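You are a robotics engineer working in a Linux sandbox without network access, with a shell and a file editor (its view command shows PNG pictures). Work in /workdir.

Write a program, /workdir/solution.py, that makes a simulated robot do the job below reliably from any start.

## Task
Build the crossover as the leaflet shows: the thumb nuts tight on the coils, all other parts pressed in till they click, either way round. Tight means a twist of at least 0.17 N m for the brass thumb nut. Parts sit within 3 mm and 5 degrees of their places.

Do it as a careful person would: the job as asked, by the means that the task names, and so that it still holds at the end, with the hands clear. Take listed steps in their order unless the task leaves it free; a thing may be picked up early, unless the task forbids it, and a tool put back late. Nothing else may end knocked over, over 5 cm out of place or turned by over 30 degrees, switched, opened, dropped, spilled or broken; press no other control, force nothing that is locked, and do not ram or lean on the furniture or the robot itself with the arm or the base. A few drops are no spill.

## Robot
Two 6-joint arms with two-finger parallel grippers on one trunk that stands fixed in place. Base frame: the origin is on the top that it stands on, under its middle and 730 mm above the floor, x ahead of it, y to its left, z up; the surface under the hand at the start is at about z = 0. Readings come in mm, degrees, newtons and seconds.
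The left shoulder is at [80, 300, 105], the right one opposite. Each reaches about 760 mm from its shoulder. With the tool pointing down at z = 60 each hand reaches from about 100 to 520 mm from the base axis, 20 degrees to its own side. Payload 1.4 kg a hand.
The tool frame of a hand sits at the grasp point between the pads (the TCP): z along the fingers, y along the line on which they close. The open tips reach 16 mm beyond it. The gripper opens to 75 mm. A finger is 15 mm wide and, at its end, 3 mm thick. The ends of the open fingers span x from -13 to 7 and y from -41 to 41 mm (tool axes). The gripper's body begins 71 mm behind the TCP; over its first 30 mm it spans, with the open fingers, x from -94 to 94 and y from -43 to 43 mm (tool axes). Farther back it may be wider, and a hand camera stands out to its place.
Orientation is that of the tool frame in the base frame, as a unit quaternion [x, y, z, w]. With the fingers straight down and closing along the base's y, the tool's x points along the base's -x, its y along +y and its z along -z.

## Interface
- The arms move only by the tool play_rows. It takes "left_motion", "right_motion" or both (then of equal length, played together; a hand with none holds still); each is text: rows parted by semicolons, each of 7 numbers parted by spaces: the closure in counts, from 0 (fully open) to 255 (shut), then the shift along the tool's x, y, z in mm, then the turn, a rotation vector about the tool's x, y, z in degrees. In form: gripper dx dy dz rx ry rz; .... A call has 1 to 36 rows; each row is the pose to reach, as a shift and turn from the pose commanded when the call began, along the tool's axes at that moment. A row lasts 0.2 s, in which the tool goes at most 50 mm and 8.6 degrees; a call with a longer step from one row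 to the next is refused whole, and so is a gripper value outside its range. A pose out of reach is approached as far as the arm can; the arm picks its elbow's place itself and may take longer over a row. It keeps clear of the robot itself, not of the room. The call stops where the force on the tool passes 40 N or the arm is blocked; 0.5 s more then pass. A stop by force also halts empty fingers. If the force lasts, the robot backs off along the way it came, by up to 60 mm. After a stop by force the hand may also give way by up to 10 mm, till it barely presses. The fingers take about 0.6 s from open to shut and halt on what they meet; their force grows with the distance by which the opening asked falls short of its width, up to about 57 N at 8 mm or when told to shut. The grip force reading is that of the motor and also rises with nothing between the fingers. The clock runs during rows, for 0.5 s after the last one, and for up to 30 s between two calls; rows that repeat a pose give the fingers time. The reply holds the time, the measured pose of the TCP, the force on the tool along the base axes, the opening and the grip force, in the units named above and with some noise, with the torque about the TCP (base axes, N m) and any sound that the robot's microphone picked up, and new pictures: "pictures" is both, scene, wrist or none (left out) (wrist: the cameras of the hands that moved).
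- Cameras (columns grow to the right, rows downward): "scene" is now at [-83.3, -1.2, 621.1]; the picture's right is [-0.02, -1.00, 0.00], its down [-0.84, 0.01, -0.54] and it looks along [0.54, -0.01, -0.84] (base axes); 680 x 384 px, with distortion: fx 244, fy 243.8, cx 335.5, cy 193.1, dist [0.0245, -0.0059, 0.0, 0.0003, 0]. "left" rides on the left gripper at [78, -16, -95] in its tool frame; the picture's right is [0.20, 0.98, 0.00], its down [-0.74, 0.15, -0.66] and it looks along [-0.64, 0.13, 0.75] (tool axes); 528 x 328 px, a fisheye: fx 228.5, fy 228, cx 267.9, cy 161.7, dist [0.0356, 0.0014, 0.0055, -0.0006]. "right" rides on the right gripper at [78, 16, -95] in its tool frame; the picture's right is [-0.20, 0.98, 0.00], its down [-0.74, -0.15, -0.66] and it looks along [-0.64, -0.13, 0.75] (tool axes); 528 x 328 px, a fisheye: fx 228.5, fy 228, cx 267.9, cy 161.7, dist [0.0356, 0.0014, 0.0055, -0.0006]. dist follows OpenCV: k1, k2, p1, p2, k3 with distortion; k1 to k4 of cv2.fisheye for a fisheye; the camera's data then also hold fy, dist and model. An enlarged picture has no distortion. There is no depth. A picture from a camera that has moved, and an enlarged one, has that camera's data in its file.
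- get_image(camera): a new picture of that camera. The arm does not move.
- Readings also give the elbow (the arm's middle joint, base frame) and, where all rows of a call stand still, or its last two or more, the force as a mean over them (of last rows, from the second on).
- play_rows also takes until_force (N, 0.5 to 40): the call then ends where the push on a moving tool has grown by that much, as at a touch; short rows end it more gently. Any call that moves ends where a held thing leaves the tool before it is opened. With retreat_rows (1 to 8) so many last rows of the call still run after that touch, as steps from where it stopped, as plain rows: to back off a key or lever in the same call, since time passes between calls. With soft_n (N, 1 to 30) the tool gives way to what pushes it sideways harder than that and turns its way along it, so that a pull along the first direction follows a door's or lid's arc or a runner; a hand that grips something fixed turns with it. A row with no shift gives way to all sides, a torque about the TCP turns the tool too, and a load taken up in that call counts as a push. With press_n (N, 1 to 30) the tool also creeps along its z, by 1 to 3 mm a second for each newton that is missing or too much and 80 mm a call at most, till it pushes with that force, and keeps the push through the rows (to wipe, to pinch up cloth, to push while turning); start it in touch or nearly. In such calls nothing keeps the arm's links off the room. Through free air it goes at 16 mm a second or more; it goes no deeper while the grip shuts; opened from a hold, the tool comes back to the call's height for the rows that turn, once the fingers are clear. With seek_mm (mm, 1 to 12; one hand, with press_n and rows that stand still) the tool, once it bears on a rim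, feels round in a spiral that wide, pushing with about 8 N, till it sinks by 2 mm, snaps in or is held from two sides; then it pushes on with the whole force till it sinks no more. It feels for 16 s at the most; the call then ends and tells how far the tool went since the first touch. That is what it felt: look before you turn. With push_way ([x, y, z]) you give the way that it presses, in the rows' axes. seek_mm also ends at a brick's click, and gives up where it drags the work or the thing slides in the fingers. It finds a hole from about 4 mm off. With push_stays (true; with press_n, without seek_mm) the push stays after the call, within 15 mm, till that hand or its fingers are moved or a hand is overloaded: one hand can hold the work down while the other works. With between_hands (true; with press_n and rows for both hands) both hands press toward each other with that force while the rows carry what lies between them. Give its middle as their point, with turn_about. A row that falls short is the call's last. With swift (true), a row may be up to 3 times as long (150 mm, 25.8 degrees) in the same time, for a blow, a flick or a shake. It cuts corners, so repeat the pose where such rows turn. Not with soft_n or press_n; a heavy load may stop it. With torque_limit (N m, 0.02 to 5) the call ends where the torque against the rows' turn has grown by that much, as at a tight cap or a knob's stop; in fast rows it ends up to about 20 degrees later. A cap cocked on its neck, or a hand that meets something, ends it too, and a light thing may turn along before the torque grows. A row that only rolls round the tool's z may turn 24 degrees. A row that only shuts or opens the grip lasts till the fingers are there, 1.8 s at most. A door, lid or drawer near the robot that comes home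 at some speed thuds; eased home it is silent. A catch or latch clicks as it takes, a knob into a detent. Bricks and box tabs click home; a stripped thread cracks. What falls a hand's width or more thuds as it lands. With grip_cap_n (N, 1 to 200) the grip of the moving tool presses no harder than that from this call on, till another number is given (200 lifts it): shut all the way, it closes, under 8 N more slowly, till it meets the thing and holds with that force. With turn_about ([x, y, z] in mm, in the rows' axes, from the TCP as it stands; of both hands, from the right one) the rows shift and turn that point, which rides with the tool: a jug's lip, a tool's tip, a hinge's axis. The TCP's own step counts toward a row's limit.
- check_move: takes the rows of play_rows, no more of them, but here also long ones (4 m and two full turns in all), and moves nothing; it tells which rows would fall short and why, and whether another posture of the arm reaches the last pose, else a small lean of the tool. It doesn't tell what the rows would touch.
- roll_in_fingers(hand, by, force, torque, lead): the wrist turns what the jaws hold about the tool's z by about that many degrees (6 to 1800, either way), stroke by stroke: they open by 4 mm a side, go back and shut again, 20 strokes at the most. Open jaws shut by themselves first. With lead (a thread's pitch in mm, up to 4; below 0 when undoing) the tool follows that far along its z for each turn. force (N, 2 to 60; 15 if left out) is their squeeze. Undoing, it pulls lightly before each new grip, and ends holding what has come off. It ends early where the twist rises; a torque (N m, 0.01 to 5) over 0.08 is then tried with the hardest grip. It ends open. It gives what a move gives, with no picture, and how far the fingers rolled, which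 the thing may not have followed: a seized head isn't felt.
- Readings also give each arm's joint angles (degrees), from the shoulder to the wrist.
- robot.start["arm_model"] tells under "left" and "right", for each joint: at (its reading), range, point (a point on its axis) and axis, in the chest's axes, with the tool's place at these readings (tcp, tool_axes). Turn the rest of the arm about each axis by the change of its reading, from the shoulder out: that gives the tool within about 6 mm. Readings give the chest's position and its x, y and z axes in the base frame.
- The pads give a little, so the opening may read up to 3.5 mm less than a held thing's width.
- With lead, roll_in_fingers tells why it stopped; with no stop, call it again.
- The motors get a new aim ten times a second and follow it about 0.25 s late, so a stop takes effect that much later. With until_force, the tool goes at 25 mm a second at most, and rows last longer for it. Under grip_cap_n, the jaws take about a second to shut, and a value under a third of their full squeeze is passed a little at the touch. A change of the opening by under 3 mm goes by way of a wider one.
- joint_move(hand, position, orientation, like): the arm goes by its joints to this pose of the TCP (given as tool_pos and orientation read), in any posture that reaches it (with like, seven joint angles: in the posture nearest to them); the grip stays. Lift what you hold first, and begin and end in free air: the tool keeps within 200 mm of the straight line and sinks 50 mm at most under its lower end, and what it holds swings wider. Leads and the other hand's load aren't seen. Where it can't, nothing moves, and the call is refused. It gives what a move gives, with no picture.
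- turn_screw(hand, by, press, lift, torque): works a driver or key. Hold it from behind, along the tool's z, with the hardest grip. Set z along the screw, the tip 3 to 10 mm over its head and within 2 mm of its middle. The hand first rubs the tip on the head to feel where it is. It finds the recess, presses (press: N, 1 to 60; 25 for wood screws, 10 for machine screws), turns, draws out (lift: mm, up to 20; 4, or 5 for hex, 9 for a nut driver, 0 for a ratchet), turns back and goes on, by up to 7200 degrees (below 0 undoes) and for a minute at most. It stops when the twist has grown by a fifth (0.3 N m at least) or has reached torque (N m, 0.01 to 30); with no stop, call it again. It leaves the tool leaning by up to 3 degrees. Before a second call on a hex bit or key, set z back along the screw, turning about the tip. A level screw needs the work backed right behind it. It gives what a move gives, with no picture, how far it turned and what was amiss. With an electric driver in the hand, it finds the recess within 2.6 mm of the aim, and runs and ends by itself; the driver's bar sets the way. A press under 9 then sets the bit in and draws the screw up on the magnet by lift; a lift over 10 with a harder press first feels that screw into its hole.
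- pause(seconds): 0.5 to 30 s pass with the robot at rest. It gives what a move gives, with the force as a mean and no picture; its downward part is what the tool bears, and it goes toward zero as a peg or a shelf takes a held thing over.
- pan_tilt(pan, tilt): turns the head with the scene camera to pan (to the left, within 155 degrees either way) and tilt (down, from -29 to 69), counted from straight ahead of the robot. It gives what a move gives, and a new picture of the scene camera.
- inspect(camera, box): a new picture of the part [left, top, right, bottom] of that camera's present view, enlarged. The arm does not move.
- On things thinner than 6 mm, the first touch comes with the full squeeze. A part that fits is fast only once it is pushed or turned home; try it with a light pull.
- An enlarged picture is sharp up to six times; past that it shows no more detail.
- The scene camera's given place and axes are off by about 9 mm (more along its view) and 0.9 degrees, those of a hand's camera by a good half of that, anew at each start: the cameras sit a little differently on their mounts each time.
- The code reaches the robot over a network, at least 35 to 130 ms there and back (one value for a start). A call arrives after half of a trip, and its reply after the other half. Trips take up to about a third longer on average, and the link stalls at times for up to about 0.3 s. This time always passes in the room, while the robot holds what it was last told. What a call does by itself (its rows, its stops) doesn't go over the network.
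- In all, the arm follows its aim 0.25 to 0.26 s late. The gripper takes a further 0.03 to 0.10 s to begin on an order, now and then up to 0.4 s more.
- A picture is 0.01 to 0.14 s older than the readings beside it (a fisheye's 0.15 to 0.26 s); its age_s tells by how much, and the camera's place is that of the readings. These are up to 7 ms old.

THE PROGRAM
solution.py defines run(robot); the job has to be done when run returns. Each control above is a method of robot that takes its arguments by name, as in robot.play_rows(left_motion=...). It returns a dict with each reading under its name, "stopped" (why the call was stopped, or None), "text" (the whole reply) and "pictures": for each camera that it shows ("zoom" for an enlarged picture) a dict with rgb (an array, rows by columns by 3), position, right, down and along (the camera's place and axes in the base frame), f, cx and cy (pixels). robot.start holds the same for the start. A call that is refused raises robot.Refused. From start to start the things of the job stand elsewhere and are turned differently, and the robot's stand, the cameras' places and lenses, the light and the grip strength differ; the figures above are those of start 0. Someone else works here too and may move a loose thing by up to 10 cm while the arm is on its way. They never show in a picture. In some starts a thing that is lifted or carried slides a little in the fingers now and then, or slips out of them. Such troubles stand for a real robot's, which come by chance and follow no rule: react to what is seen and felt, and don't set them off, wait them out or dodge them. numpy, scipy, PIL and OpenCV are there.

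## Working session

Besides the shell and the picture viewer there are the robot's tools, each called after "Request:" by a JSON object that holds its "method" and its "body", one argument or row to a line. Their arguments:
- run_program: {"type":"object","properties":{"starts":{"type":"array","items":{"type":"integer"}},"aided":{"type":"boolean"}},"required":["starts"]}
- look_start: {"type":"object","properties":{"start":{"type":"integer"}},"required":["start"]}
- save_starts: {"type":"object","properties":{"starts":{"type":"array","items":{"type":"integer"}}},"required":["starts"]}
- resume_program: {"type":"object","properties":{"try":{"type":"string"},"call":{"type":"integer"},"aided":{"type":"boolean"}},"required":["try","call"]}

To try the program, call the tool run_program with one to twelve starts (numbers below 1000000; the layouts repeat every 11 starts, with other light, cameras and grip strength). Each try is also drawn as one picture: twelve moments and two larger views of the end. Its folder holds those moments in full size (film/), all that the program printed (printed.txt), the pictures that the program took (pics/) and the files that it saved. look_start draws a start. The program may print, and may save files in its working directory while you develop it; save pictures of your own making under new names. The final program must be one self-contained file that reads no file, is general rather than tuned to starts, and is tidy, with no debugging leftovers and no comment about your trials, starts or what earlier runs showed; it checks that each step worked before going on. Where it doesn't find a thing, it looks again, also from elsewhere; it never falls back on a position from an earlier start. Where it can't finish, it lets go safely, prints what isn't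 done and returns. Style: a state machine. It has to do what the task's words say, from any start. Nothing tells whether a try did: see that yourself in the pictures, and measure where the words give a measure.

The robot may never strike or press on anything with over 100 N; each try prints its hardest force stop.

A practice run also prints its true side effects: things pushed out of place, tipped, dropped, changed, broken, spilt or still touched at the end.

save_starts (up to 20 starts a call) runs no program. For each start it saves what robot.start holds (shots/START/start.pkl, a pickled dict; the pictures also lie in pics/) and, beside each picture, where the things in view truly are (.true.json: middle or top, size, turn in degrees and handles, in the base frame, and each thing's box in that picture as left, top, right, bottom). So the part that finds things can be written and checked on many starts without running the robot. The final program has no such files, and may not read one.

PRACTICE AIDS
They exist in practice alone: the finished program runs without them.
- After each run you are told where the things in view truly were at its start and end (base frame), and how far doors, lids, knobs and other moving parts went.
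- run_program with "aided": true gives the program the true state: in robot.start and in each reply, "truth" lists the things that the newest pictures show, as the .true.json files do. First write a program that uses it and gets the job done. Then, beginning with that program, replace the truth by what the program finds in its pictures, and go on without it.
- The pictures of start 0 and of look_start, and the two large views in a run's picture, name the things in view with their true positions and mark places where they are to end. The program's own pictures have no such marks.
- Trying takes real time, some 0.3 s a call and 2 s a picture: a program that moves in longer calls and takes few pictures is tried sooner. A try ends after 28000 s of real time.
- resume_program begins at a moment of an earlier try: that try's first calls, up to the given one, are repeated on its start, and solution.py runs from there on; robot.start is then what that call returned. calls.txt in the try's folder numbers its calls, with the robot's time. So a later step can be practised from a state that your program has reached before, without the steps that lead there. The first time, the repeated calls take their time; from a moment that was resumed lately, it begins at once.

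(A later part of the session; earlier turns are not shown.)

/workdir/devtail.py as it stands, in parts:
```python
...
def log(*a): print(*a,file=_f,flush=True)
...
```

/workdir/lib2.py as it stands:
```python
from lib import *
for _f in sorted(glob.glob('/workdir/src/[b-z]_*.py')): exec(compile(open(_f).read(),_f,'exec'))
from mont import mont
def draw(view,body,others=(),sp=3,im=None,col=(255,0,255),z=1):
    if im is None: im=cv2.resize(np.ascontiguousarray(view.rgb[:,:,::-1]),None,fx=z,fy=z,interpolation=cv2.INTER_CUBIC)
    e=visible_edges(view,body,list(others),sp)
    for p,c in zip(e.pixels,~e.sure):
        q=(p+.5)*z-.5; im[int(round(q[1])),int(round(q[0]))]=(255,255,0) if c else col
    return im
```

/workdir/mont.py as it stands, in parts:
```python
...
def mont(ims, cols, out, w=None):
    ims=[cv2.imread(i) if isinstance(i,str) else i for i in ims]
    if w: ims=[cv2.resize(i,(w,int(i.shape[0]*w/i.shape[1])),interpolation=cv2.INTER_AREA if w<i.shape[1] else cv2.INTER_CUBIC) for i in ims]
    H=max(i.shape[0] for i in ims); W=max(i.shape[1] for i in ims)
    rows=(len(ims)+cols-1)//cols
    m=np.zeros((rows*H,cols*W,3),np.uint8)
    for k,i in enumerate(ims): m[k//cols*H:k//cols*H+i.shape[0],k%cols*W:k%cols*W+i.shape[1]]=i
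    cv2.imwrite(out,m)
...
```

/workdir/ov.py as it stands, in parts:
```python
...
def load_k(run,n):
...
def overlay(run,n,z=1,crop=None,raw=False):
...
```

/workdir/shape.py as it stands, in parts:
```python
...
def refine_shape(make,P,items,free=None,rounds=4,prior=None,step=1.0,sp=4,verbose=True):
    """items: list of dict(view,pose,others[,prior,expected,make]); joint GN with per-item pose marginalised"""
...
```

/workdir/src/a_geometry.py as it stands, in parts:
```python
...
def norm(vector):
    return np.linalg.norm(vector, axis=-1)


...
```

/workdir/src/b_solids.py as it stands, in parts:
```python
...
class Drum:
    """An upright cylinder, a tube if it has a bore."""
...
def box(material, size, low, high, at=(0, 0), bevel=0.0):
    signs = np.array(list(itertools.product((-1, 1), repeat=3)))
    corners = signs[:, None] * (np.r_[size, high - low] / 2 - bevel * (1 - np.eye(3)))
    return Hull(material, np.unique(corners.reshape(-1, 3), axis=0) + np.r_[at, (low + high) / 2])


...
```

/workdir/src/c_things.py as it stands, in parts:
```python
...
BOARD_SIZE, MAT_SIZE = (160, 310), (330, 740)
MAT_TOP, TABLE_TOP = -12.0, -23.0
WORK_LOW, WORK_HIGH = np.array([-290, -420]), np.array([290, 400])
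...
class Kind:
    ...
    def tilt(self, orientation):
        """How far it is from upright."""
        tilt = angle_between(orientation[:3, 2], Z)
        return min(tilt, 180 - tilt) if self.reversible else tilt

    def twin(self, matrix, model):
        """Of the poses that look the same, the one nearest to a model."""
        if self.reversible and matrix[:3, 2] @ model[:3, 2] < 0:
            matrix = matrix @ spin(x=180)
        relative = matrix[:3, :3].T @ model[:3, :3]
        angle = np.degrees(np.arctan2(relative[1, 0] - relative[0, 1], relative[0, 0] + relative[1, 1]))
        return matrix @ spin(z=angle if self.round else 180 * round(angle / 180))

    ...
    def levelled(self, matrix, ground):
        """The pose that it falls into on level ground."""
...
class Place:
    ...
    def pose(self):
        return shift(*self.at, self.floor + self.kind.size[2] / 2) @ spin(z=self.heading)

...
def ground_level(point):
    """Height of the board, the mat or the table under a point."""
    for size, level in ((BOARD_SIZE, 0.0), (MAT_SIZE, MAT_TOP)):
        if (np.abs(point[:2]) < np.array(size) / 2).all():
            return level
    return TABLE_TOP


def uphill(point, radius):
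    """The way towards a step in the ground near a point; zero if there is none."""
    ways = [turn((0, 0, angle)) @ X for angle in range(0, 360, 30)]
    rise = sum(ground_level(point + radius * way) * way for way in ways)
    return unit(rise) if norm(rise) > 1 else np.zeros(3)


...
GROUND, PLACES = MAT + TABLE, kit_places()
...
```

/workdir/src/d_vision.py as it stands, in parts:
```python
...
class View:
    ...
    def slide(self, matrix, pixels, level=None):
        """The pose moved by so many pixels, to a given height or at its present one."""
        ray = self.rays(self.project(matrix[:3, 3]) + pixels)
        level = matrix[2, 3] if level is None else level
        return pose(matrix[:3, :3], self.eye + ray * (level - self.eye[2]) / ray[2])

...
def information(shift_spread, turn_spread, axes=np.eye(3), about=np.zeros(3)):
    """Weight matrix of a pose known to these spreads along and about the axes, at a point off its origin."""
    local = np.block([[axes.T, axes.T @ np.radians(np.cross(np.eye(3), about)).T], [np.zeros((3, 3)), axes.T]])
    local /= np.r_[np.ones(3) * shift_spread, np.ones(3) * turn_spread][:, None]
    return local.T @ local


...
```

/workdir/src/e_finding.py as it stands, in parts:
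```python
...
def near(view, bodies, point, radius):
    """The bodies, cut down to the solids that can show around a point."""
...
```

```bash
cd /workdir/runs; grep -h -A6 values 024_start*/log.txt | grep -v -e "^--" | head -32 | cut -c1-100; sed -n '/\[choose\]/,$p' 024_start0/log.txt | grep -v -e travel -e register -e found -e overview -e "^\[" | cut -c1-190 | head -90
```

```text
  values left [  80.09  -13.54 -103.89  -33.62  -27.09   75.21] 
 [[  0.94  -0.    -0.49  -2.67   0.68   3.68]
 [ -0.     0.67   0.28   1.26  -0.98   0.08]
 [ -0.    -0.    -0.01   0.08   0.41   0.09]
 [ -0.08  -0.1   -0.     0.02  -0.    -0.08]
 [-20.83  11.13  -0.52   0.08  -0.73   0.74]
 [ -0.57   0.12  -0.26  -0.11  -1.16  -0.1 ]]
  values right [  80.62   15.75 -104.72  -28.59  -35.55   96.75] 
 [[ 1.04 -0.71 -0.19  1.19  2.53 -1.02]
 [ 0.    0.62  0.49 -0.25  1.47 -0.05]
 [-0.   -0.02 -0.    0.05  0.21 -0.05]
 [-0.07 -0.    0.06  0.03  0.04 -0.08]
 [-6.07  9.85 -1.32  0.03 -0.23  0.16]
 [-0.77 -0.16 -0.01  0.32 -1.07 -0.01]]
  values left [ 73.79 -16.07 -98.13 -33.7  -27.14  75.12] 
 [[-0.8   0.07 -0.38 -1.55 -2.14  0.81]
 [-0.    0.59  0.17  0.7   0.01  0.13]
 [ 0.    0.   -0.01  0.13  0.21  0.14]
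 [-0.13 -0.11 -0.01  0.02 -0.04  0.01]
 [-3.13  5.95 -0.21  0.22 -0.57  0.52]
 [-0.74  0.08  0.48 -0.15 -1.11 -0.03]]
  values right [ 81.77  15.55 -95.03 -28.48 -35.72  97.06] 
 [[ 0.54 -0.48  0.31 -0.58  0.63  1.19]
 [ 0.    0.49 -0.41  0.57  0.24  0.03]
 [ 0.   -0.01  0.01  0.14  0.28  0.04]
 [-0.1   0.05  0.08 -0.05 -0.01 -0.04]
 [ 4.37  0.15 -2.28 -0.09 -0.42  0.42]
 [-0.93  0.15  0.81  0.24 -1.03  0.01]]
  values left [  78.12  -12.84 -101.61  -33.93  -27.43   75.18] 
 [[ 0.28 -0.3  -0.08 -1.56 -0.27  0.72]
 [-0.    0.8  -0.72  0.57 -0.77  0.08]
 [ 0.   -0.01 -0.    0.11  0.34  0.09]
  plan small coil [-161.  242.   -0.    1.   -0.  -21.] left 38 53.0 [-163.  245.   11.   -8.  -13.  -66.] cost 3.2 True [ 40. -60.  11.   0.   0.   0.]
  size cue small coil [-1.11  1.77  2.81]
  seen 0.97 0.89 [0.72 0.3  1.06] tilt 0.6
  plan small coil [-161.  243.    1.   -0.   -0.  -21.] left 38 53.0 [-162.  245.   12.   -9.  -14.  -66.] cost 3.4 True [ 40. -60.  11.   0.   0.   0.]
  near 0.74 0.78 firm [ 0.84 -0.05 -0.05] slid [ 0.72 -0.03  0.06] [-0.82 -0.93  0.2 ]   #17
  held [-0.49  0.91 -0.  ] [-0.1  -0.12 -0.  ]
  carry inf
TROUBLE the small coil can't be fitted the way it lies in the fingers
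  plan small coil [-100.  299.   -1.    1.   -1.    3.] left 38 53.0 [-103.  299.   10.   -1.  -16.  -13.] cost 3.3 True [ 40. -60.  11.   0.   0.   0.]
  size cue small coil [-0.77  0.02  0.98]
  seen 0.96 0.94 [0.14 0.57 1.02] tilt 0.9
  plan small coil [-99. 299.   0.   0.  -1.   2.] left 38 53.0 [-103.  300.   11.   -1.  -16.  -12.] cost 3.4 True [ 40. -60.  11.   0.   0.   0.]
  near 0.81 0.81 firm [ 0.67 -0.01 -1.27] slid [ 0.66 -0.01 -1.29] [ 0.03 -0.17 -0.08]   #20
  held [ 0.29  0.09 -0.  ] [-0.01 -0.05  0.  ]
  carry inf
TROUBLE the small coil can't be fitted the way it lies in the fingers
  plan small coil [-101.  299.   -1.    1.   -1.   -4.] left 38 53.0 [-99. 295.  14.  10.  13. -63.] cost 3.5 True [ 40. -60.  11.   0.   0.   0.]
  size cue small coil [-0.39  0.35  1.93]
  seen 0.98 0.95 [-0.84 -1.08  1.45] tilt 0.4
  plan small coil [-102.  298.    0.   -0.   -0.   -4.] left 38 53.0 [-99. 295.  16.   6.  14. -48.] cost 3.4 True [ 40. -60.  11.   0.   0.   0.]
  near 0.89 0.88 firm [-0.23 -0.09 -0.05] slid [-0.17 -0.1  -0.16] [-0.34 -0.54 -0.13]   #23
  held [ 0.09 -0.24 -0.  ] [-0.02 -0.08 -0.  ]
  carry inf
TROUBLE the small coil can't be fitted the way it lies in the fingers
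  plan small coil [-101.  300.   -1.    1.   -1.   -8.] left 38 53.0 [-100.  294.    9.   23.   25.  -80.] cost 5.5 True [ 40. -60.  11.   0.   0.   0.]
  size cue small coil [-0.14  0.05  1.99]
  seen 0.98 0.97 [ 0.06 -1.05  1.41] tilt 0.1
  plan small coil [-101.  299.    0.    0.   -0.   -8.] left 38 53.0 [-100.  295.   16.   11.   12.  -82.] cost 3.6 True [ 40. -60.  11.   0.   0.   0.]
  near 0.88 0.89 firm [ 0.9  -0.04 -0.42] slid [ 0.98 -0.05 -0.53] [-0.46 -0.69 -0.09]   #26
  held [-0.04  0.55  0.  ] [-0.07 -0.07  0.  ]
  carry 2.176466269314135
  near 0.9 0.91 firm [ 0.97 -0.22 -1.37] slid [ 0.99 -0.21 -1.4 ] [-0.34 -0.16 -0.09]   #28
  held [-0.03  0.03 -0.21] [-0.04  0.    0.  ]
  offset [1.64 2.41] height 48.0
  near 0.91 0.91 firm [ 1.05 -0.18 -1.58] slid [ 1.07 -0.17 -1.62] [-0.28 -0.17 -0.14]   #30
  held [ 0. -0. -0.] [-0.04  0.   -0.  ]
  offset [0.14 0.58] height 38.6
  entered -12.4 offset [-1.76  0.2 ] False
  near 0.91 0.91 firm [ 1.08 -0.2  -1.66] slid [ 1.07 -0.18 -1.64] [-0.15 -0.18 -0.09]   #32
  held [-0.01  0.01  0.05] [-0.02  0.01  0.  ]
  depth 9.6 11.9 offset [-1.37  0.22]
  lowered 6.6 offset [-0.48  0.56]
  lowered -1.1 offset [-0.77  0.26]
  near 0.9 0.9 firm [ 1.19 -0.2  -1.77] slid [ 1.2  -0.19 -1.79] [ 0.03 -0.08  0.07]   #34
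  held [0.24 0.24 0.94] [-0.01  0.01 -0.  ]
  SEATED small coil held error [-0.24 -0.24 -0.94] off [-0.76  0.41]
  near 0.94 0.95 firm [ 0.32 -0.89 -1.3 ] slid [ 0.31 -0.91 -1.33] [-0.06 -0.51  0.58]   #36
  home [-0.61  0.6   0.74 -0.03  0.05  0.  ] False
  plan thumb nut [-16. 328.  -3.   0.  -1.  10.] left 25 40.0 [-15. 327.  13.   4.   7. -50.] cost 0.8 True [ 40. -60.  32.   0.   0.   0.]
  plan thumb nut [-180.  -39.  -13.    3.   -2.   -1.] left 25 40.0 [-182.  -40.    3.  -15.   -5.  178.] cost 0.9 True [ 40. -60.  32.   0.   0.   0.]
  plan thumb nut [128.  55.  -3.  -0.  -1.   3.] left 25 40.0 [128.  56.  13.  -7.   5.  93.] cost 0.9 True [ 40. -60.  32.   0.   0.   0.]
  size cue thumb nut [-0.36  0.24  1.17]
  seen 0.75 0.99 [-0.87  0.66  1.05] tilt 2.0
  plan thumb nut [-17. 329.  -1.   1.   1.  10.] left 25 40.0 [-16. 327.  14.   4.   9. -50.] cost 0.9 True [ 40. -60.  32.   0.   0.   0.]
  near 0.72 0.76 firm [-1.29  0.21  0.3 ] slid [-1.22  0.21  0.28] [0.35 0.56 0.07]   #38
  held [ 0.75 -0.66  0.  ] [ 0.01  0.02 -0.  ]
  carry 0.33650535297220685
  near 0.68 0.67 firm [-0.14 -0.03  0.53] slid [-0.42 -0.09  0.62] [-0.08 -3.27  0.07]   #40
  held [-0.03  0.03 -0.42] [-0.01  0.03 -0.  ]
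  offset [-0.81  1.87] height 28.5
  near 0.66 0.66 firm [-0.28  0.06  0.3 ] slid [-0.47 -0.02  0.32] [-0.03 -3.35  0.03]   #42
  held [ 0.01 -0.01  0.13] [0.01 0.02 0.  ]
  offset [0.25 1.44] height 17.8
  entered 0.3 offset [-1.16  1.99] False
  near 0.67 0.63 firm [-0.43  0.1   0.5 ] slid [-0.25  0.01  0.2 ] [ 0.19 -1.79  0.08]   #44
  held [ 0.01 -0.02  0.18] [ 0.02 -0.   -0.  ]
  depth 0.9 -0.8 offset [-0.77  2.21]
  blocked, offset [-1.06  1.95]
  entered -7.2 offset [-0.54  0.59] False
  near 0.64 0.66 firm [ 0.21 -0.1  -0.19] slid [ 0.24 -0.09 -0.16] [0.52 1.05 0.  ]   #46
  held [-0.04  0.04 -0.17] [ 0.01 -0.01 -0.  ]
  depth 4.6 6.2 offset [-0.71 -0.41]
  near 0.62 0.65 firm [ 0.18 -0.02 -0.28] slid [ 0.21 -0.04 -0.25] [0.51 0.81 0.03]   #48
  held [0.46 0.39 1.19] [ 0.02 -0.01 -0.  ]
  SEATED thumb nut held error [-0.46 -0.39 -1.19] off [-0.26 -0.07]
  near 0.68 0.68 firm [-0.34 -0.17  0.11] slid [-0.39 -0.1   0.19] [-0.25  0.16 -1.71]   #50
  home [-0.15  0.17  0.39 -0.01  0.    0.  ] False
  near 0.61 0.65 firm [-0.57 -0.17 -2.54] slid [-0.74 -0.12 -2.38] [-0.88 -1.24  0.57]   #52
  nut above 5.5
  stroke True 5.08 twist 0.02 None at [-0.62  0.08  3.08] 23.6
  stroke True 4.63 twist 0.04 None at [ 0.71 -1.29  7.31] 24.0
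  stroke True 4.17 twist 0.02 None at [-0.21 -1.12  5.93] 23.1
  stroke True 3.71 twist -0.02 None at [ 0.97 -1.37  6.24] 23.9
  stroke True 3.26 twist 0.02 None at [-0.85 -0.52  4.85] 23.0
  stroke True 2.8 twist 0.07 None at [ 0.92 -1.68  4.64] 23.7
  stroke True 2.35 twist 0.07 None at [-0.54 -1.9   2.22] 23.2
  stroke True 1.89 twist 0.04 None at [ 0.17 -1.17  3.58] 23.9
  stroke True 1.43 twist 0.04 None at [ 0.68 -1.12  4.11] 23.3
  stroke False 0.98 twist 0.01 None at [ 0.12 -1.58  2.82] 23.8
  stroke False 0.52 twist 0.03 None at [ 0.41 -1.36  2.75] 23.5
```

```bash
cd /workdir/runs && cat > ../lg.sh <<'E'
#!/bin/bash
# lg.sh run [extra grep -v patterns]
r=$1; shift
sed -n '/\[choose\]/,$p' /workdir/runs/$r/log.txt | grep -v -e travel -e register -e found -e overview -e "^\[" -e "  near" -e "  held" -e "stroke True" -e "  carry [0-9]" "$@" | sed -e 's/  */ /g' | cut -c1-170
E
chmod +x ../lg.sh; ../lg.sh 024_start0 | sed -n '/stroke False/,$p' | head -75
```

```text
 stroke False 0.98 twist 0.01 None at [ 0.12 -1.58 2.82] 23.8
 stroke False 0.52 twist 0.03 None at [ 0.41 -1.36 2.75] 23.5
 stroke False 0.07 twist 0.03 None at [ 0.24 -1.67 1.78] 24.1
 stroke False -0.39 twist 0.04 None at [ 0.26 -1.36 1.69] 23.2
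 ! {'stopped': 'stopped in row 9 (right hand): the torque grew by the amount asked; the commanded pose is now the measured one'}
 stroke False -0.52 twist -0.1 stopped in row 9 (right hand): the torque grew by the amount asked; the commanded pose is now the measured one at [0.06 0.12 1.78] 23.5
TROUBLE row 1 steps farther than a row can; nothing moved
 nut above 0.0
 stroke False -0.43 twist 0.49 None at [ 1.91 -1.99 1.58] 23.4
 nut above -0.2
 plan terminal block [-129. 4. -2. -0. 1. 85.] right 16 31.0 [-129. 2. 14. 5. -5. 85.] cost 1.2 True [ 0. -139. 10. 0. 0. 0.]
 plan terminal block [ 41. -316. -2. 0. 1. 3.] right 16 31.0 [ 41. -316. 14. 0. 1. 3.] cost 0.9 True [ 0. -139. 10. 0. 0. 0.]
 size cue terminal block [ 0.88 -0.09 -1.79]
 seen 0.95 1.0 [-2.56 1.06 -0.34] tilt 0.2
 plan terminal block [ 38. -315. -2. -0. -0. 3.] right 16 31.0 [ 38. -315. 14. -0. -0. 3.] cost 1.0 True [ 0. -139. 10. 0. 0. 0.]
 offset [4.48 4.2 ] height 22.2
 offset [-1.68 -0.23] height 13.0
 entered -2.2 offset [-1.3 -0.48] False
 depth 2.9 1.6 offset [-0.99 -0.76]
 pressed 12 2.8 offset [-1.24 -0.5 ] False
 pressed 19 1.5 offset [-0.99 -1.15] False
 pressed 25 -3.7 offset [ 1.1 -0.91] False
 pressed 30 -4.7 offset [ 1.28 -1.76] False
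 eased 0.7 offset [0.78 0.66]
 SEATED terminal block held error [ 0.53 0.13 -0.55] off [ 1.69 -0.79]
 home [-0.06 -0.28 2.64 0.29 11.57 0.37] False
 ! {'heard': 'snap'}
 entered -5.4 offset [-2.16 0.32] True
 eased 1.4 offset [-1.67 0.65]
 SEATED terminal block held error [-1.86 0.36 1.76] off [-0.28 -0.05]
 home [-0.02 -0.09 -0.13 -0.01 0.02 0.03] True
 plan fuse [-160. -296. 1. 15. -53. -104.] right 28 43.0 [-167. -289. 12. -47. 31. 149.] cost 4.5 True [ 48. -112. 11. 0. 0. 90.]
 size cue fuse [-0.03 -0.13 -0.74]
 seen 0.96 1.0 [-2.68 -0.64 -1.19] tilt 5.6
 plan fuse [-163. -296. 0. -6. -3. -109.] right 10 25.0 [-163. -297. 16. 2. -1. 70.] cost 2.2 True [ 48. -112. 11. 0. 0. 90.]
 size cue fuse [ 0.11 0.21 -0.44]
 seen 0.94 0.99 [1.43 3.13 4.31] tilt 37.6
 plan fuse [-161. -293. 4. 38. 21. -104.] right 10 25.0 [-163. -295. 20. 1. -9. 70.] cost 7.0 True [ 48. -112. 11. 0. 0. 90.]
 offset [ 3.08 12.28] height 33.8
 ! {'right hand out of reach, approached as far as the arm can': 'row 6 (row 6: joint 6 at its end (1 is at the shoulder); short by 5.0 mm and 7.0 degrees)'}
TROUBLE the right arm was stopped: out of reach
 plan fuse [ 66. -240. -1. -1. -3. 123.] right 10 25.0 [ 66. -240. 13. -1. -3. 123.] cost 1.3 True [ 48. -112. 11. 0. 0. 90.]
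 size cue fuse [-1.02 3.05 -5.36]
 seen 0.95 1.0 [-4.23 2.54 -1.31] tilt 2.9
 plan fuse [ 62. -237. -2. -2. -3. 120.] right 10 25.0 [ 62. -239. 13. 6. -8. 120.] cost 1.2 True [ 48. -112. 11. 0. 0. 90.]
 offset [1.3 3.54] height 18.5
 offset [-0.43 -0.58] height 12.1
 entered -1.0 offset [-0.79 -0.58] False
 depth 1.3 0.4 offset [-0.63 -1.5 ]
 blocked, offset [-0.71 -1.85]
 entered -1.5 offset [-0.82 0.71] False
 depth 1.5 1.5 offset [-0.1 0.11]
 blocked, offset [-0.41 -1.46]
 entered -1.1 offset [-0.23 -1.14] False
 depth 2.3 1.0 offset [-0.31 -1.33]
 blocked, offset [-0.53 -2.32]
 entered -0.8 offset [-0.49 -2.18] False
 depth 2.8 0.6 offset [-0.44 -2.32]
 ! {'heard': 'snap'}
 pressed 12 0.9 offset [-0.48 -3.11] True
 eased 3.0 offset [ 0.43 -2.57]
 SEATED fuse held error [-0.23 -2.36 2.36] off [-0.22 0.25]
 home [ 0.08 -0.02 0.42 0.03 -0.02 -0.01] True
 verify small coil 0.92 2.7
 verify thumb nut 0.74 0.7
 verify terminal block 0.93 0.9
 verify fuse 0.94 1.9 #100
END t=592 real=1086 call=347
```

```bash
cd /workdir/runs && ../lg.sh 024_start3 | sed -n '/plan fuse/,$p' | head -42;  grep -A16 "plan fuse" 024_start3/log.txt | grep -e near -e held | head -5 | sed -e 's/  */ /g'; ../lg.sh 024_start5 | sed -n '/plan black/,$p' | head -36
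```

```text
 plan fuse [ 50. -217. -1. -0. 1. -4.] right 10 25.0 [ 48. -217. 15. -1. -6. -4.] cost 1.3 True [ 48. -112. 11. 0. 0. 90.]
 size cue fuse [ 3.28 -0.7 -5.57]
 seen 0.96 1.0 [ 0.67 0.06 -1.35] tilt 1.4
 plan fuse [ 51. -217. -2. -1. -0. -3.] right 10 25.0 [ 49. -216. 13. -2. -8. -3.] cost 1.4 True [ 48. -112. 11. 0. 0. 90.]
 offset [1.77 0.37] height 23.8
 offset [0.95 1.52] height 13.5
 entered -1.0 offset [-0.25 0.48] False
 depth 1.7 1.3 offset [-0.36 -0.26]
 blocked, offset [-0.65 -1.43]
 entered -2.4 offset [-0. 0.52] False
 depth 1.0 1.9 offset [-0.06 0.99]
 blocked, offset [-0.48 -0.75]
 entered 0.9 offset [-2.15 -0.87] False
 depth 0.8 -0.2 offset [-0.5 -0.78]
 blocked, offset [-0.47 -0.65]
 entered 0.2 offset [-0.44 -0.51] False
 depth 0.5 -0.4 offset [-0.48 -0.67]
 blocked, offset [-0.38 -0.29]
 entered -1.3 offset [-0.19 -0.39] False
 depth 1.1 0.7 offset [-0.36 -0.27]
 blocked, offset [-0.52 -0.91]
 entered 0.0 offset [-0.63 -0.8 ] False
 depth 1.6 0.5 offset [-0.49 -0.93]
 blocked, offset [-0.6 -1.42]
 entered 0.3 offset [-1.11 -1.49] False
 depth 1.4 -0.2 offset [-0.62 -1.42]
 blocked, offset [-0.56 -1.2 ]
 entered 0.5 offset [-0.86 -0.66] False
 depth 1.1 -0.3 offset [-0.57 -1.21]
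 blocked, offset [-0.5 -0.9]
 entered 0.2 offset [-0.32 -0.93] False
 depth 0.8 -0.3 offset [-0.54 -0.92]
 blocked, offset [-0.47 -0.66]
 entered -0.1 offset [-0.34 -1.25] False
 depth 0.3 -0.5 offset [-0.49 -0.66]
 blocked, offset [-0.37 -0.18]
 entered -0.6 offset [-0.23 -0.01] False
 depth 0.8 0.6 offset [-0.33 -0.17]
 blocked, offset [-0.45 -0.68]
 entered 0.8 offset [-0.52 -0.33] False
 depth 1.0 0.1 offset [-0.44 -0.7 ]
TROUBLE the fuse does not go in
 near 0.72 0.82 firm [-2.15 0.09 1.18] slid [-3.48 -0.04 2.97] [-2.99 -2.45 -0.46] SLID #41
 held [1.47 0.25 0. ] [ 2.75 -2.59 0.92]
 near 0.85 0.89 firm [-0.09 -0.44 0.46] slid [ 1.18 -0. -1.24] [ 0.67 6.54 -0.73] #43
 held [ 0.41 -0.11 -0.16] [-0.06 -0.02 0.02]
 near 0.87 0.91 firm [-0.23 -0.06 0.32] slid [ 1.15 0.33 -1.56] [ 0.72 6.93 -0.4 ] #45
 plan black capacitor [-181. -183. -1. -1. -2. 11.] right 21.0 36.0 [-181. -182. 12. -3. 0. 161.] cost 0.5 True [-37. -36. 15. 0. 0. 0.]
 size cue black capacitor [-0.59 0.35 -1.61]
 seen 0.82 0.37 [ 6.4 -4.36 1.53] tilt 4.6
 plan black capacitor [-175. -187. 1. -2. -4. 11.] right 21.0 36.0 [-176. -186. 14. -6. 2. 161.] cost 0.7 True [-37. -36. 15. 0. 0. 0.]
 offset [-0.57 1.29] height 22.2
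 offset [-0.3 0.67] height 16.0
 entered 6.0 offset [-0.56 0.81] False
 depth -7.3 -6.6 offset [-0.28 0.56]
 blocked, offset [-3.86 3.68]
 entered -0.6 offset [-0.7 -0.33] False
 depth 0.3 1.0 offset [-0.66 0.03]
 blocked, offset [-0.08 -0.45]
 entered 0.5 offset [-0.96 0.16] False
 depth -0.1 0.0 offset [-0.37 -0.29]
 blocked, offset [-0.36 -0.3 ]
 entered -0.0 offset [-0.75 0.67] False
 depth -0.8 0.4 offset [-0.74 0.36]
 blocked, offset [-0.53 0.18]
 entered -0.0 offset [-0.14 -0.03] False
 depth -0.9 0.1 offset [-0.57 0.32]
 blocked, offset [-0.5 0.27]
 entered -0.4 offset [-0.75 0.08] False
 depth -0.4 0.1 offset [-0.49 -0.07]
 blocked, offset [-0.45 -0.11]
 entered 0.5 offset [-0.85 -0.15] False
 depth -1.1 0.0 offset [-0.9 0.2]
 blocked, offset [-0.89 0.19]
 entered 0.2 offset [-0.78 -0.86] False
 depth -0.5 -0.3 offset [-0.87 -0.83]
 blocked, offset [-1.04 -0.69]
 entered -0.0 offset [-1.46 -0.54] False
 depth -1.0 -0.1 offset [-1.53 -0.71]
 blocked, offset [-1.59 -0.66]
 entered -0.8 offset [-0.57 -0.4 ] False
 depth 0.4 0.4 offset [-0.16 -0.17]
 blocked, offset [ 0.08 -0.37]
```

```bash
cd /workdir && export OMP_NUM_THREADS=1; cat > kidx.py <<'E'
from ov import *
import os
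def index(runs):
    out=[]
    for r in runs:
        for f in sorted(glob.glob(f'/workdir/runs/{r}/k*.pkl')):
            d=pickle.load(open(f,'rb')); out.append(dict(run=r,n=int(os.path.basename(f)[1:-4]),tag=d['tag'],kind=d['kind'],seated=d['seated'],free=d['held'] is None,ok=d['ok'],body=d['body']))
    return out
E
python - <<'E'
from kidx import *
I=index(['024_start0','024_start3','024_start5','024_start9'])
F=[i for i in I if i['kind']=='fuse' and (i['tag']=='look' and i['ok'] or i['tag']=='held' and i['free'])]
print([(i['run'],i['n'],i['tag']) for i in F])
sel=[F[k] for k in (0,1,2,3,4,-1)]
ims=[cv2.resize(overlay(i['run'],i['n'],2,22,r),(400,400),interpolation=cv2.INTER_CUBIC) for i in sel for r in (1,0)]
mont(ims,4,'v/m.png')
E
```

```text
[('024_start0', 76, 'look'), ('024_start0', 77, 'look'), ('024_start0', 82, 'look'), ('024_start0', 99, 'held'), ('024_start3', 40, 'look'), ('024_start3', 71, 'look'), ('024_start3', 76, 'look'), ('024_start3', 107, 'look'), ('024_start3', 112, 'look'), ('024_start3', 115, 'look'), ('024_start3', 146, 'look'), ('024_start3', 177, 'look'), ('024_start3', 208, 'look'), ('024_start3', 239, 'look'), ('024_start5', 38, 'look'), ('024_start5', 57, 'held')]
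```

View /workdir/v/m.png

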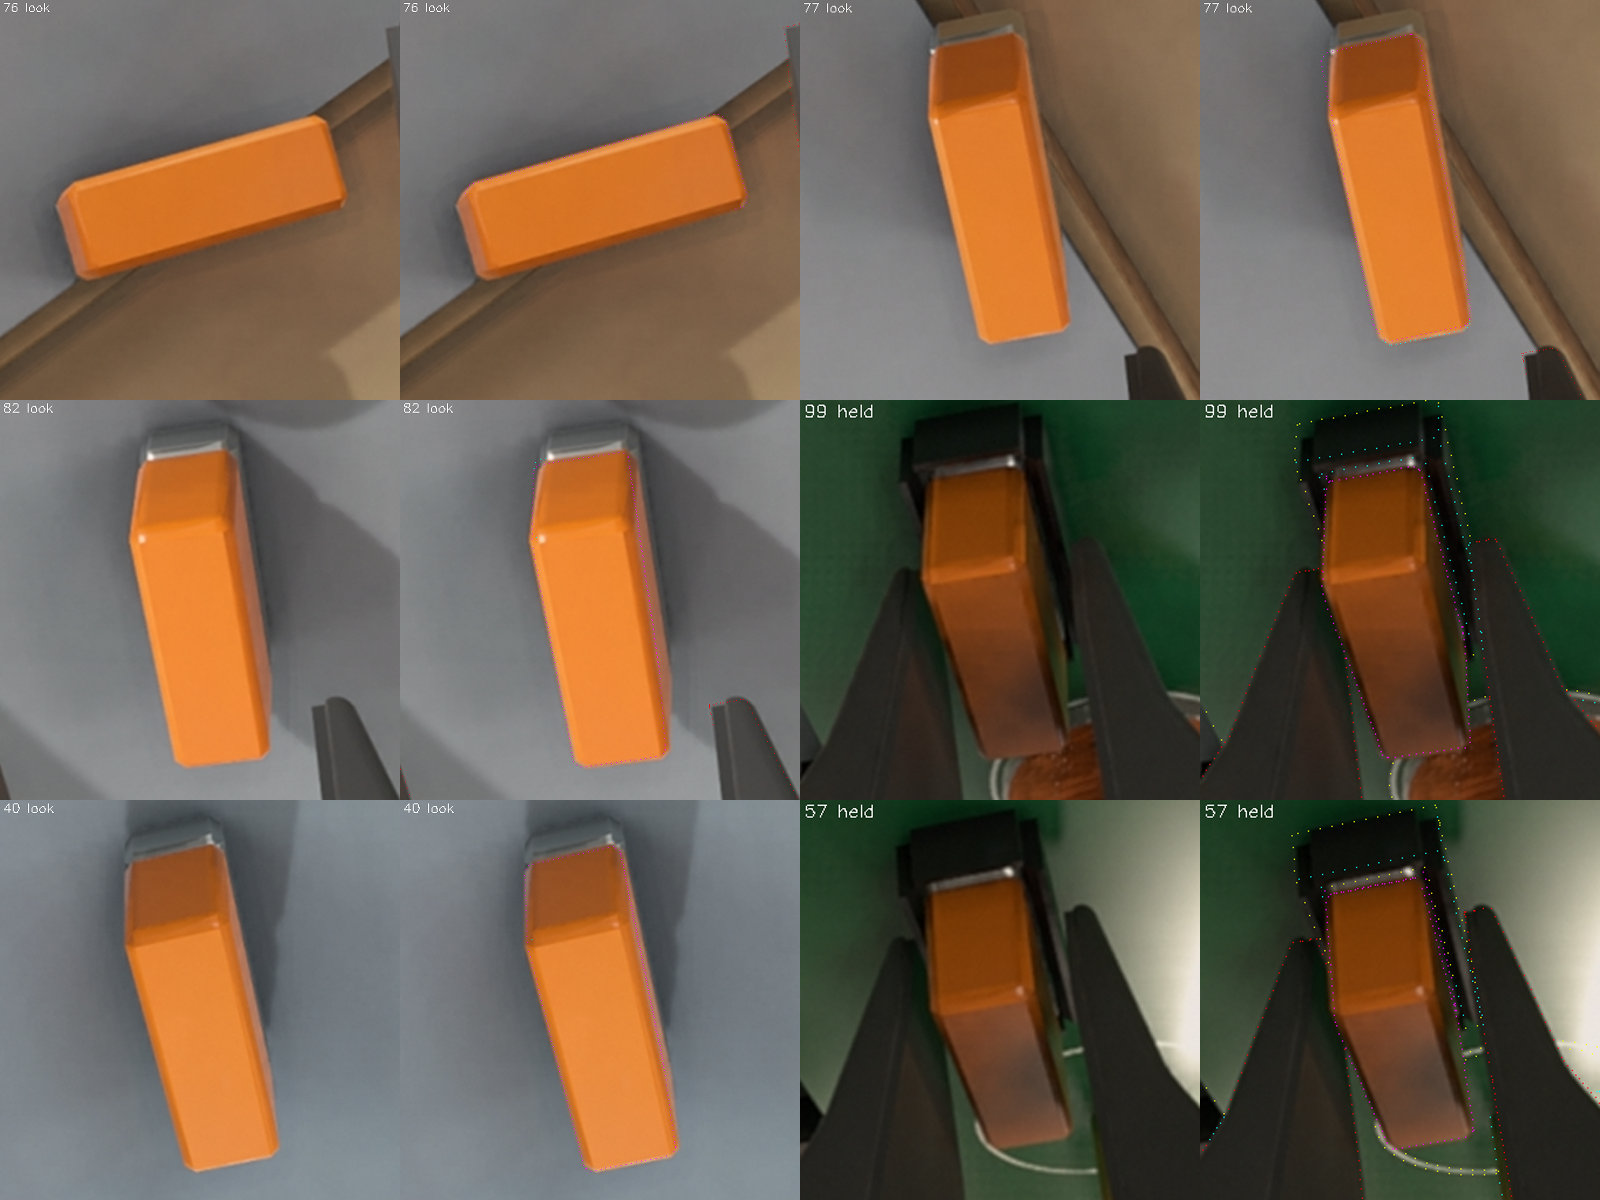

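```bash
cd /workdir && export OMP_NUM_THREADS=1; cat > tshape2.py <<'E'
from kidx import *
from shape import refine_shape
RUNS=[r for r in sorted(os.listdir('runs')) if r[:3] in ('021','024','025','026')]
I=index(RUNS)
def items(name):
    out=[]; prev=None
    for i in I:
        was=prev; prev=i
        if not i['kind'] or name not in i['kind'] or i['body'] is None or i['tag'] not in('look','held'): continue
        k=KN[i['kind']]; b=i['body']; pl=[p for p in PLACES if p.kind is k]; pl=min(pl,key=lambda p:norm(p.pose[:2,3]-b[:2,3]))
        if i['tag']=='look' or was['tag']=='look':
            if uphill(b[:3,3],k.bound+2).any() or k.tilt(b)>12: continue
            ex=k.levelled(b,ground_level(b[:3,3])); pr=information((5,5,.3),(.1,.1,5)); mode='ground'
        elif i['free']:
            ex=k.twin(pl.pose,b)
            if k.tilt(b)>5: continue
            if pl.fixing=='thread' and b[2,3]-ex[2,3]>1.5: continue
            pr=information((1,1,.05),(.1,.1,1)); mode='home'
        else: continue
        d=load_k(i['run'],i['n']); v=d['view']; st=v.slide(pose(ex[:3,:3],b[:3,3]),0,ex[2,3])
        out.append(dict(view=v,pose=st,others=near(v,[*d['fixed'],d['fing'],*d['P']],b[:3,3],2.5*k.bound),prior=pr,expected=st,mode=mode,i=i,kind=k))
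    return out
if __name__=='__main__':
    w=sys.argv[1]
    if w=='fuse':
        mk=lambda p:[box('orange',(p['L'],p['W']),p['s'],p['top'],bevel=p['b']),box('steel',(p['L2'],p['W2']),-11,p['s']-.01,bevel=p['b2'])]
        P=dict(L=28,W=10,s=-4,top=11,b=1.,L2=28,W2=10,b2=1.)
    if w=='terminal':
        mk=lambda p:[box('green',(p['L'],p['W']),-10,p['top'],bevel=p['b']),*(Drum('steel',p['r'],p['top'],p['h'],(x*p['d'],0)) for x in(-1.5,-.5,.5,1.5))]
        P=dict(L=36,W=16,top=10,b=1.,r=2.55,h=11,d=9)
    if w=='resistor':
        mk=lambda p:[box('white',(p['s']*2,p['W']),-p['H']/2,p['H']/2,bevel=p['b']),*(box('steel',(p['L']/2-p['s']-.01,p['W2']),-p['H2']/2,p['H2']/2,(x*(p['L']/2+p['s'])/2,0),p['b2']) for x in(-1,1))]
        P=dict(L=48,W=12,H=17,s=19.3,b=1.,W2=12,H2=17,b2=1.)
    if w=='nut':
        mk=lambda p:[Drum('brass',p['R'],p['a'],p['top'],bore=p['bore']),Drum('brass',p['r'],p['c'],p['a']),Drum('brass',p['F'],-9.5,p['c'],bore=3.3),Drum('bore',p['bore'],-9.4,p['top']-.1)]
        P=dict(R=12.2,a=-1.2,top=9.1,bore=3.3,r=6.3,c=-6.3,F=9)
    it=items(w); print(len(it),Counter(i['mode'] for i in it))
    P=refine_shape(mk,P,it,rounds=5,verbose=False)
    print(np.array([i['support'] for i in it])); print(np.array([(i['pose']-i['expected'])[2,3] for i in it]))
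E
for w in fuse terminal resistor nut; do python tshape2.py $w & [ $w = terminal ] && wait; done; wait
```

```text
7 Counter({'ground': 4, 'home': 3})
{'L': 35.74, 'W': 15.83, 'top': 10.06, 'b': 0.62, 'r': 2.53, 'h': 11.44, 'd': 9.05}
[0.9  0.74 0.8  0.93 0.83 0.94 0.85]
[-0.42  0.13 -0.    1.64 -0.34 -0.01 -0.01]
26 Counter({'ground': 24, 'home': 2})
{'L': 27.61, 'W': 9.58, 's': -5.02, 'top': 11.19, 'b': 0.97, 'L2': 26.97, 'W2': 8.62, 'b2': 0.37}
[0.86 0.69 0.72 0.78 0.77 0.87 0.7  0.95 0.92 0.92 0.66 0.96 0.91 0.91 0.75 0.9  0.85 0.86 0.75 0.82 0.75 0.96 0.92 0.94 0.73 0.79]
[-0.08  0.46 -0.41  0.25  0.02 -0.72 -0.12  0.13 -0.74  0.07  0.08  0.04 -0.16 -0.22 -0.61 -0.11 -1.15 -0.65 -0.47  0.45 -0.64  0.17 -0.04 -0.13 -0.02  0.06]
8 Counter({'ground': 6, 'home': 2})
{'L': 48.58, 'W': 12.13, 'H': 15.91, 's': 19.35, 'b': 0.86, 'W2': 11.85, 'H2': 16.24, 'b2': 0.88}
[0.96 0.73 0.97 0.92 0.8  0.98 0.69 0.68]
[ 0.06 -0.29 -0.44  0.03 -0.02 -0.47  0.92  0.01]
10 Counter({'home': 6, 'ground': 4})
{'R': 12.16, 'a': -1.28, 'top': 9.07, 'bore': 2.32, 'r': 6.3, 'c': -6.33, 'F': 8.9}
[0.69 0.66 0.87 0.85 0.69 0.67 0.88 0.86 0.87 0.77]
[ 0.4   0.78  0.02  0.02  0.47  0.65 -0.03 -0.04 -0.03  0.  ]
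```

```bash
cd /workdir && export OMP_NUM_THREADS=1; sed -i 's/^MAT_TOP, TABLE_TOP = -12.0, -23.0/MAT_TOP, TABLE_TOP = -11.1, -22.1/' src/c_things.py; python - <<'E'
from kidx import *
I=index(['024_start0','024_start3','024_start5','024_start9'])
G=[(a,b) for a,b in zip(I,I[1:]) if a['tag']=='look' and b['tag']=='held']
print([(b['run'][4:],b['n'],b['kind']) for a,b in G])
def pick(k,j=0): return [g for g in G if k in g[1]['kind']][j]
ims=[]
for k,j in (('terminal',0),('nut',0),('black',0),('red',0),('fuse',2)):
    a,b=pick(k,j); im=overlay(b['run'],b['n'],1,0,1)[:440,44:484]; ims.append(im)
a,b=pick('black'); ims.append(overlay(b['run'],b['n'],1,0,0)[:440,44:484]); ims.append(overlay(a['run'],a['n'],1,0,0)[:440,44:484]); ims.append(overlay(b['run'],b['n']+4,1,0,0)[:440,44:484])
mont(ims,4,'v/m.png')
E
```

```text
[('start0', 17, 'small coil'), ('start0', 20, 'small coil'), ('start0', 23, 'small coil'), ('start0', 26, 'small coil'), ('start0', 38, 'thumb nut'), ('start0', 59, 'terminal block'), ('start0', 78, 'fuse'), ('start0', 83, 'fuse'), ('start3', 17, 'resistor'), ('start3', 31, 'terminal block'), ('start3', 41, 'fuse'), ('start3', 72, 'fuse'), ('start3', 77, 'fuse'), ('start3', 108, 'fuse'), ('start3', 113, 'fuse'), ('start3', 116, 'fuse'), ('start3', 147, 'fuse'), ('start3', 178, 'fuse'), ('start3', 209, 'fuse'), ('start3', 240, 'fuse'), ('start5', 17, 'resistor'), ('start5', 27, 'terminal block'), ('start5', 39, 'fuse'), ('start5', 59, 'black capacitor'), ('start5', 90, 'black capacitor'), ('start9', 17, 'large coil'), ('start9', 33, 'thumb nut'), ('start9', 58, 'red capacitor'), ('start9', 61, 'red capacitor'), ('start9', 66, 'red capacitor'), ('start9', 86, 'yellow capacitor')]
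```

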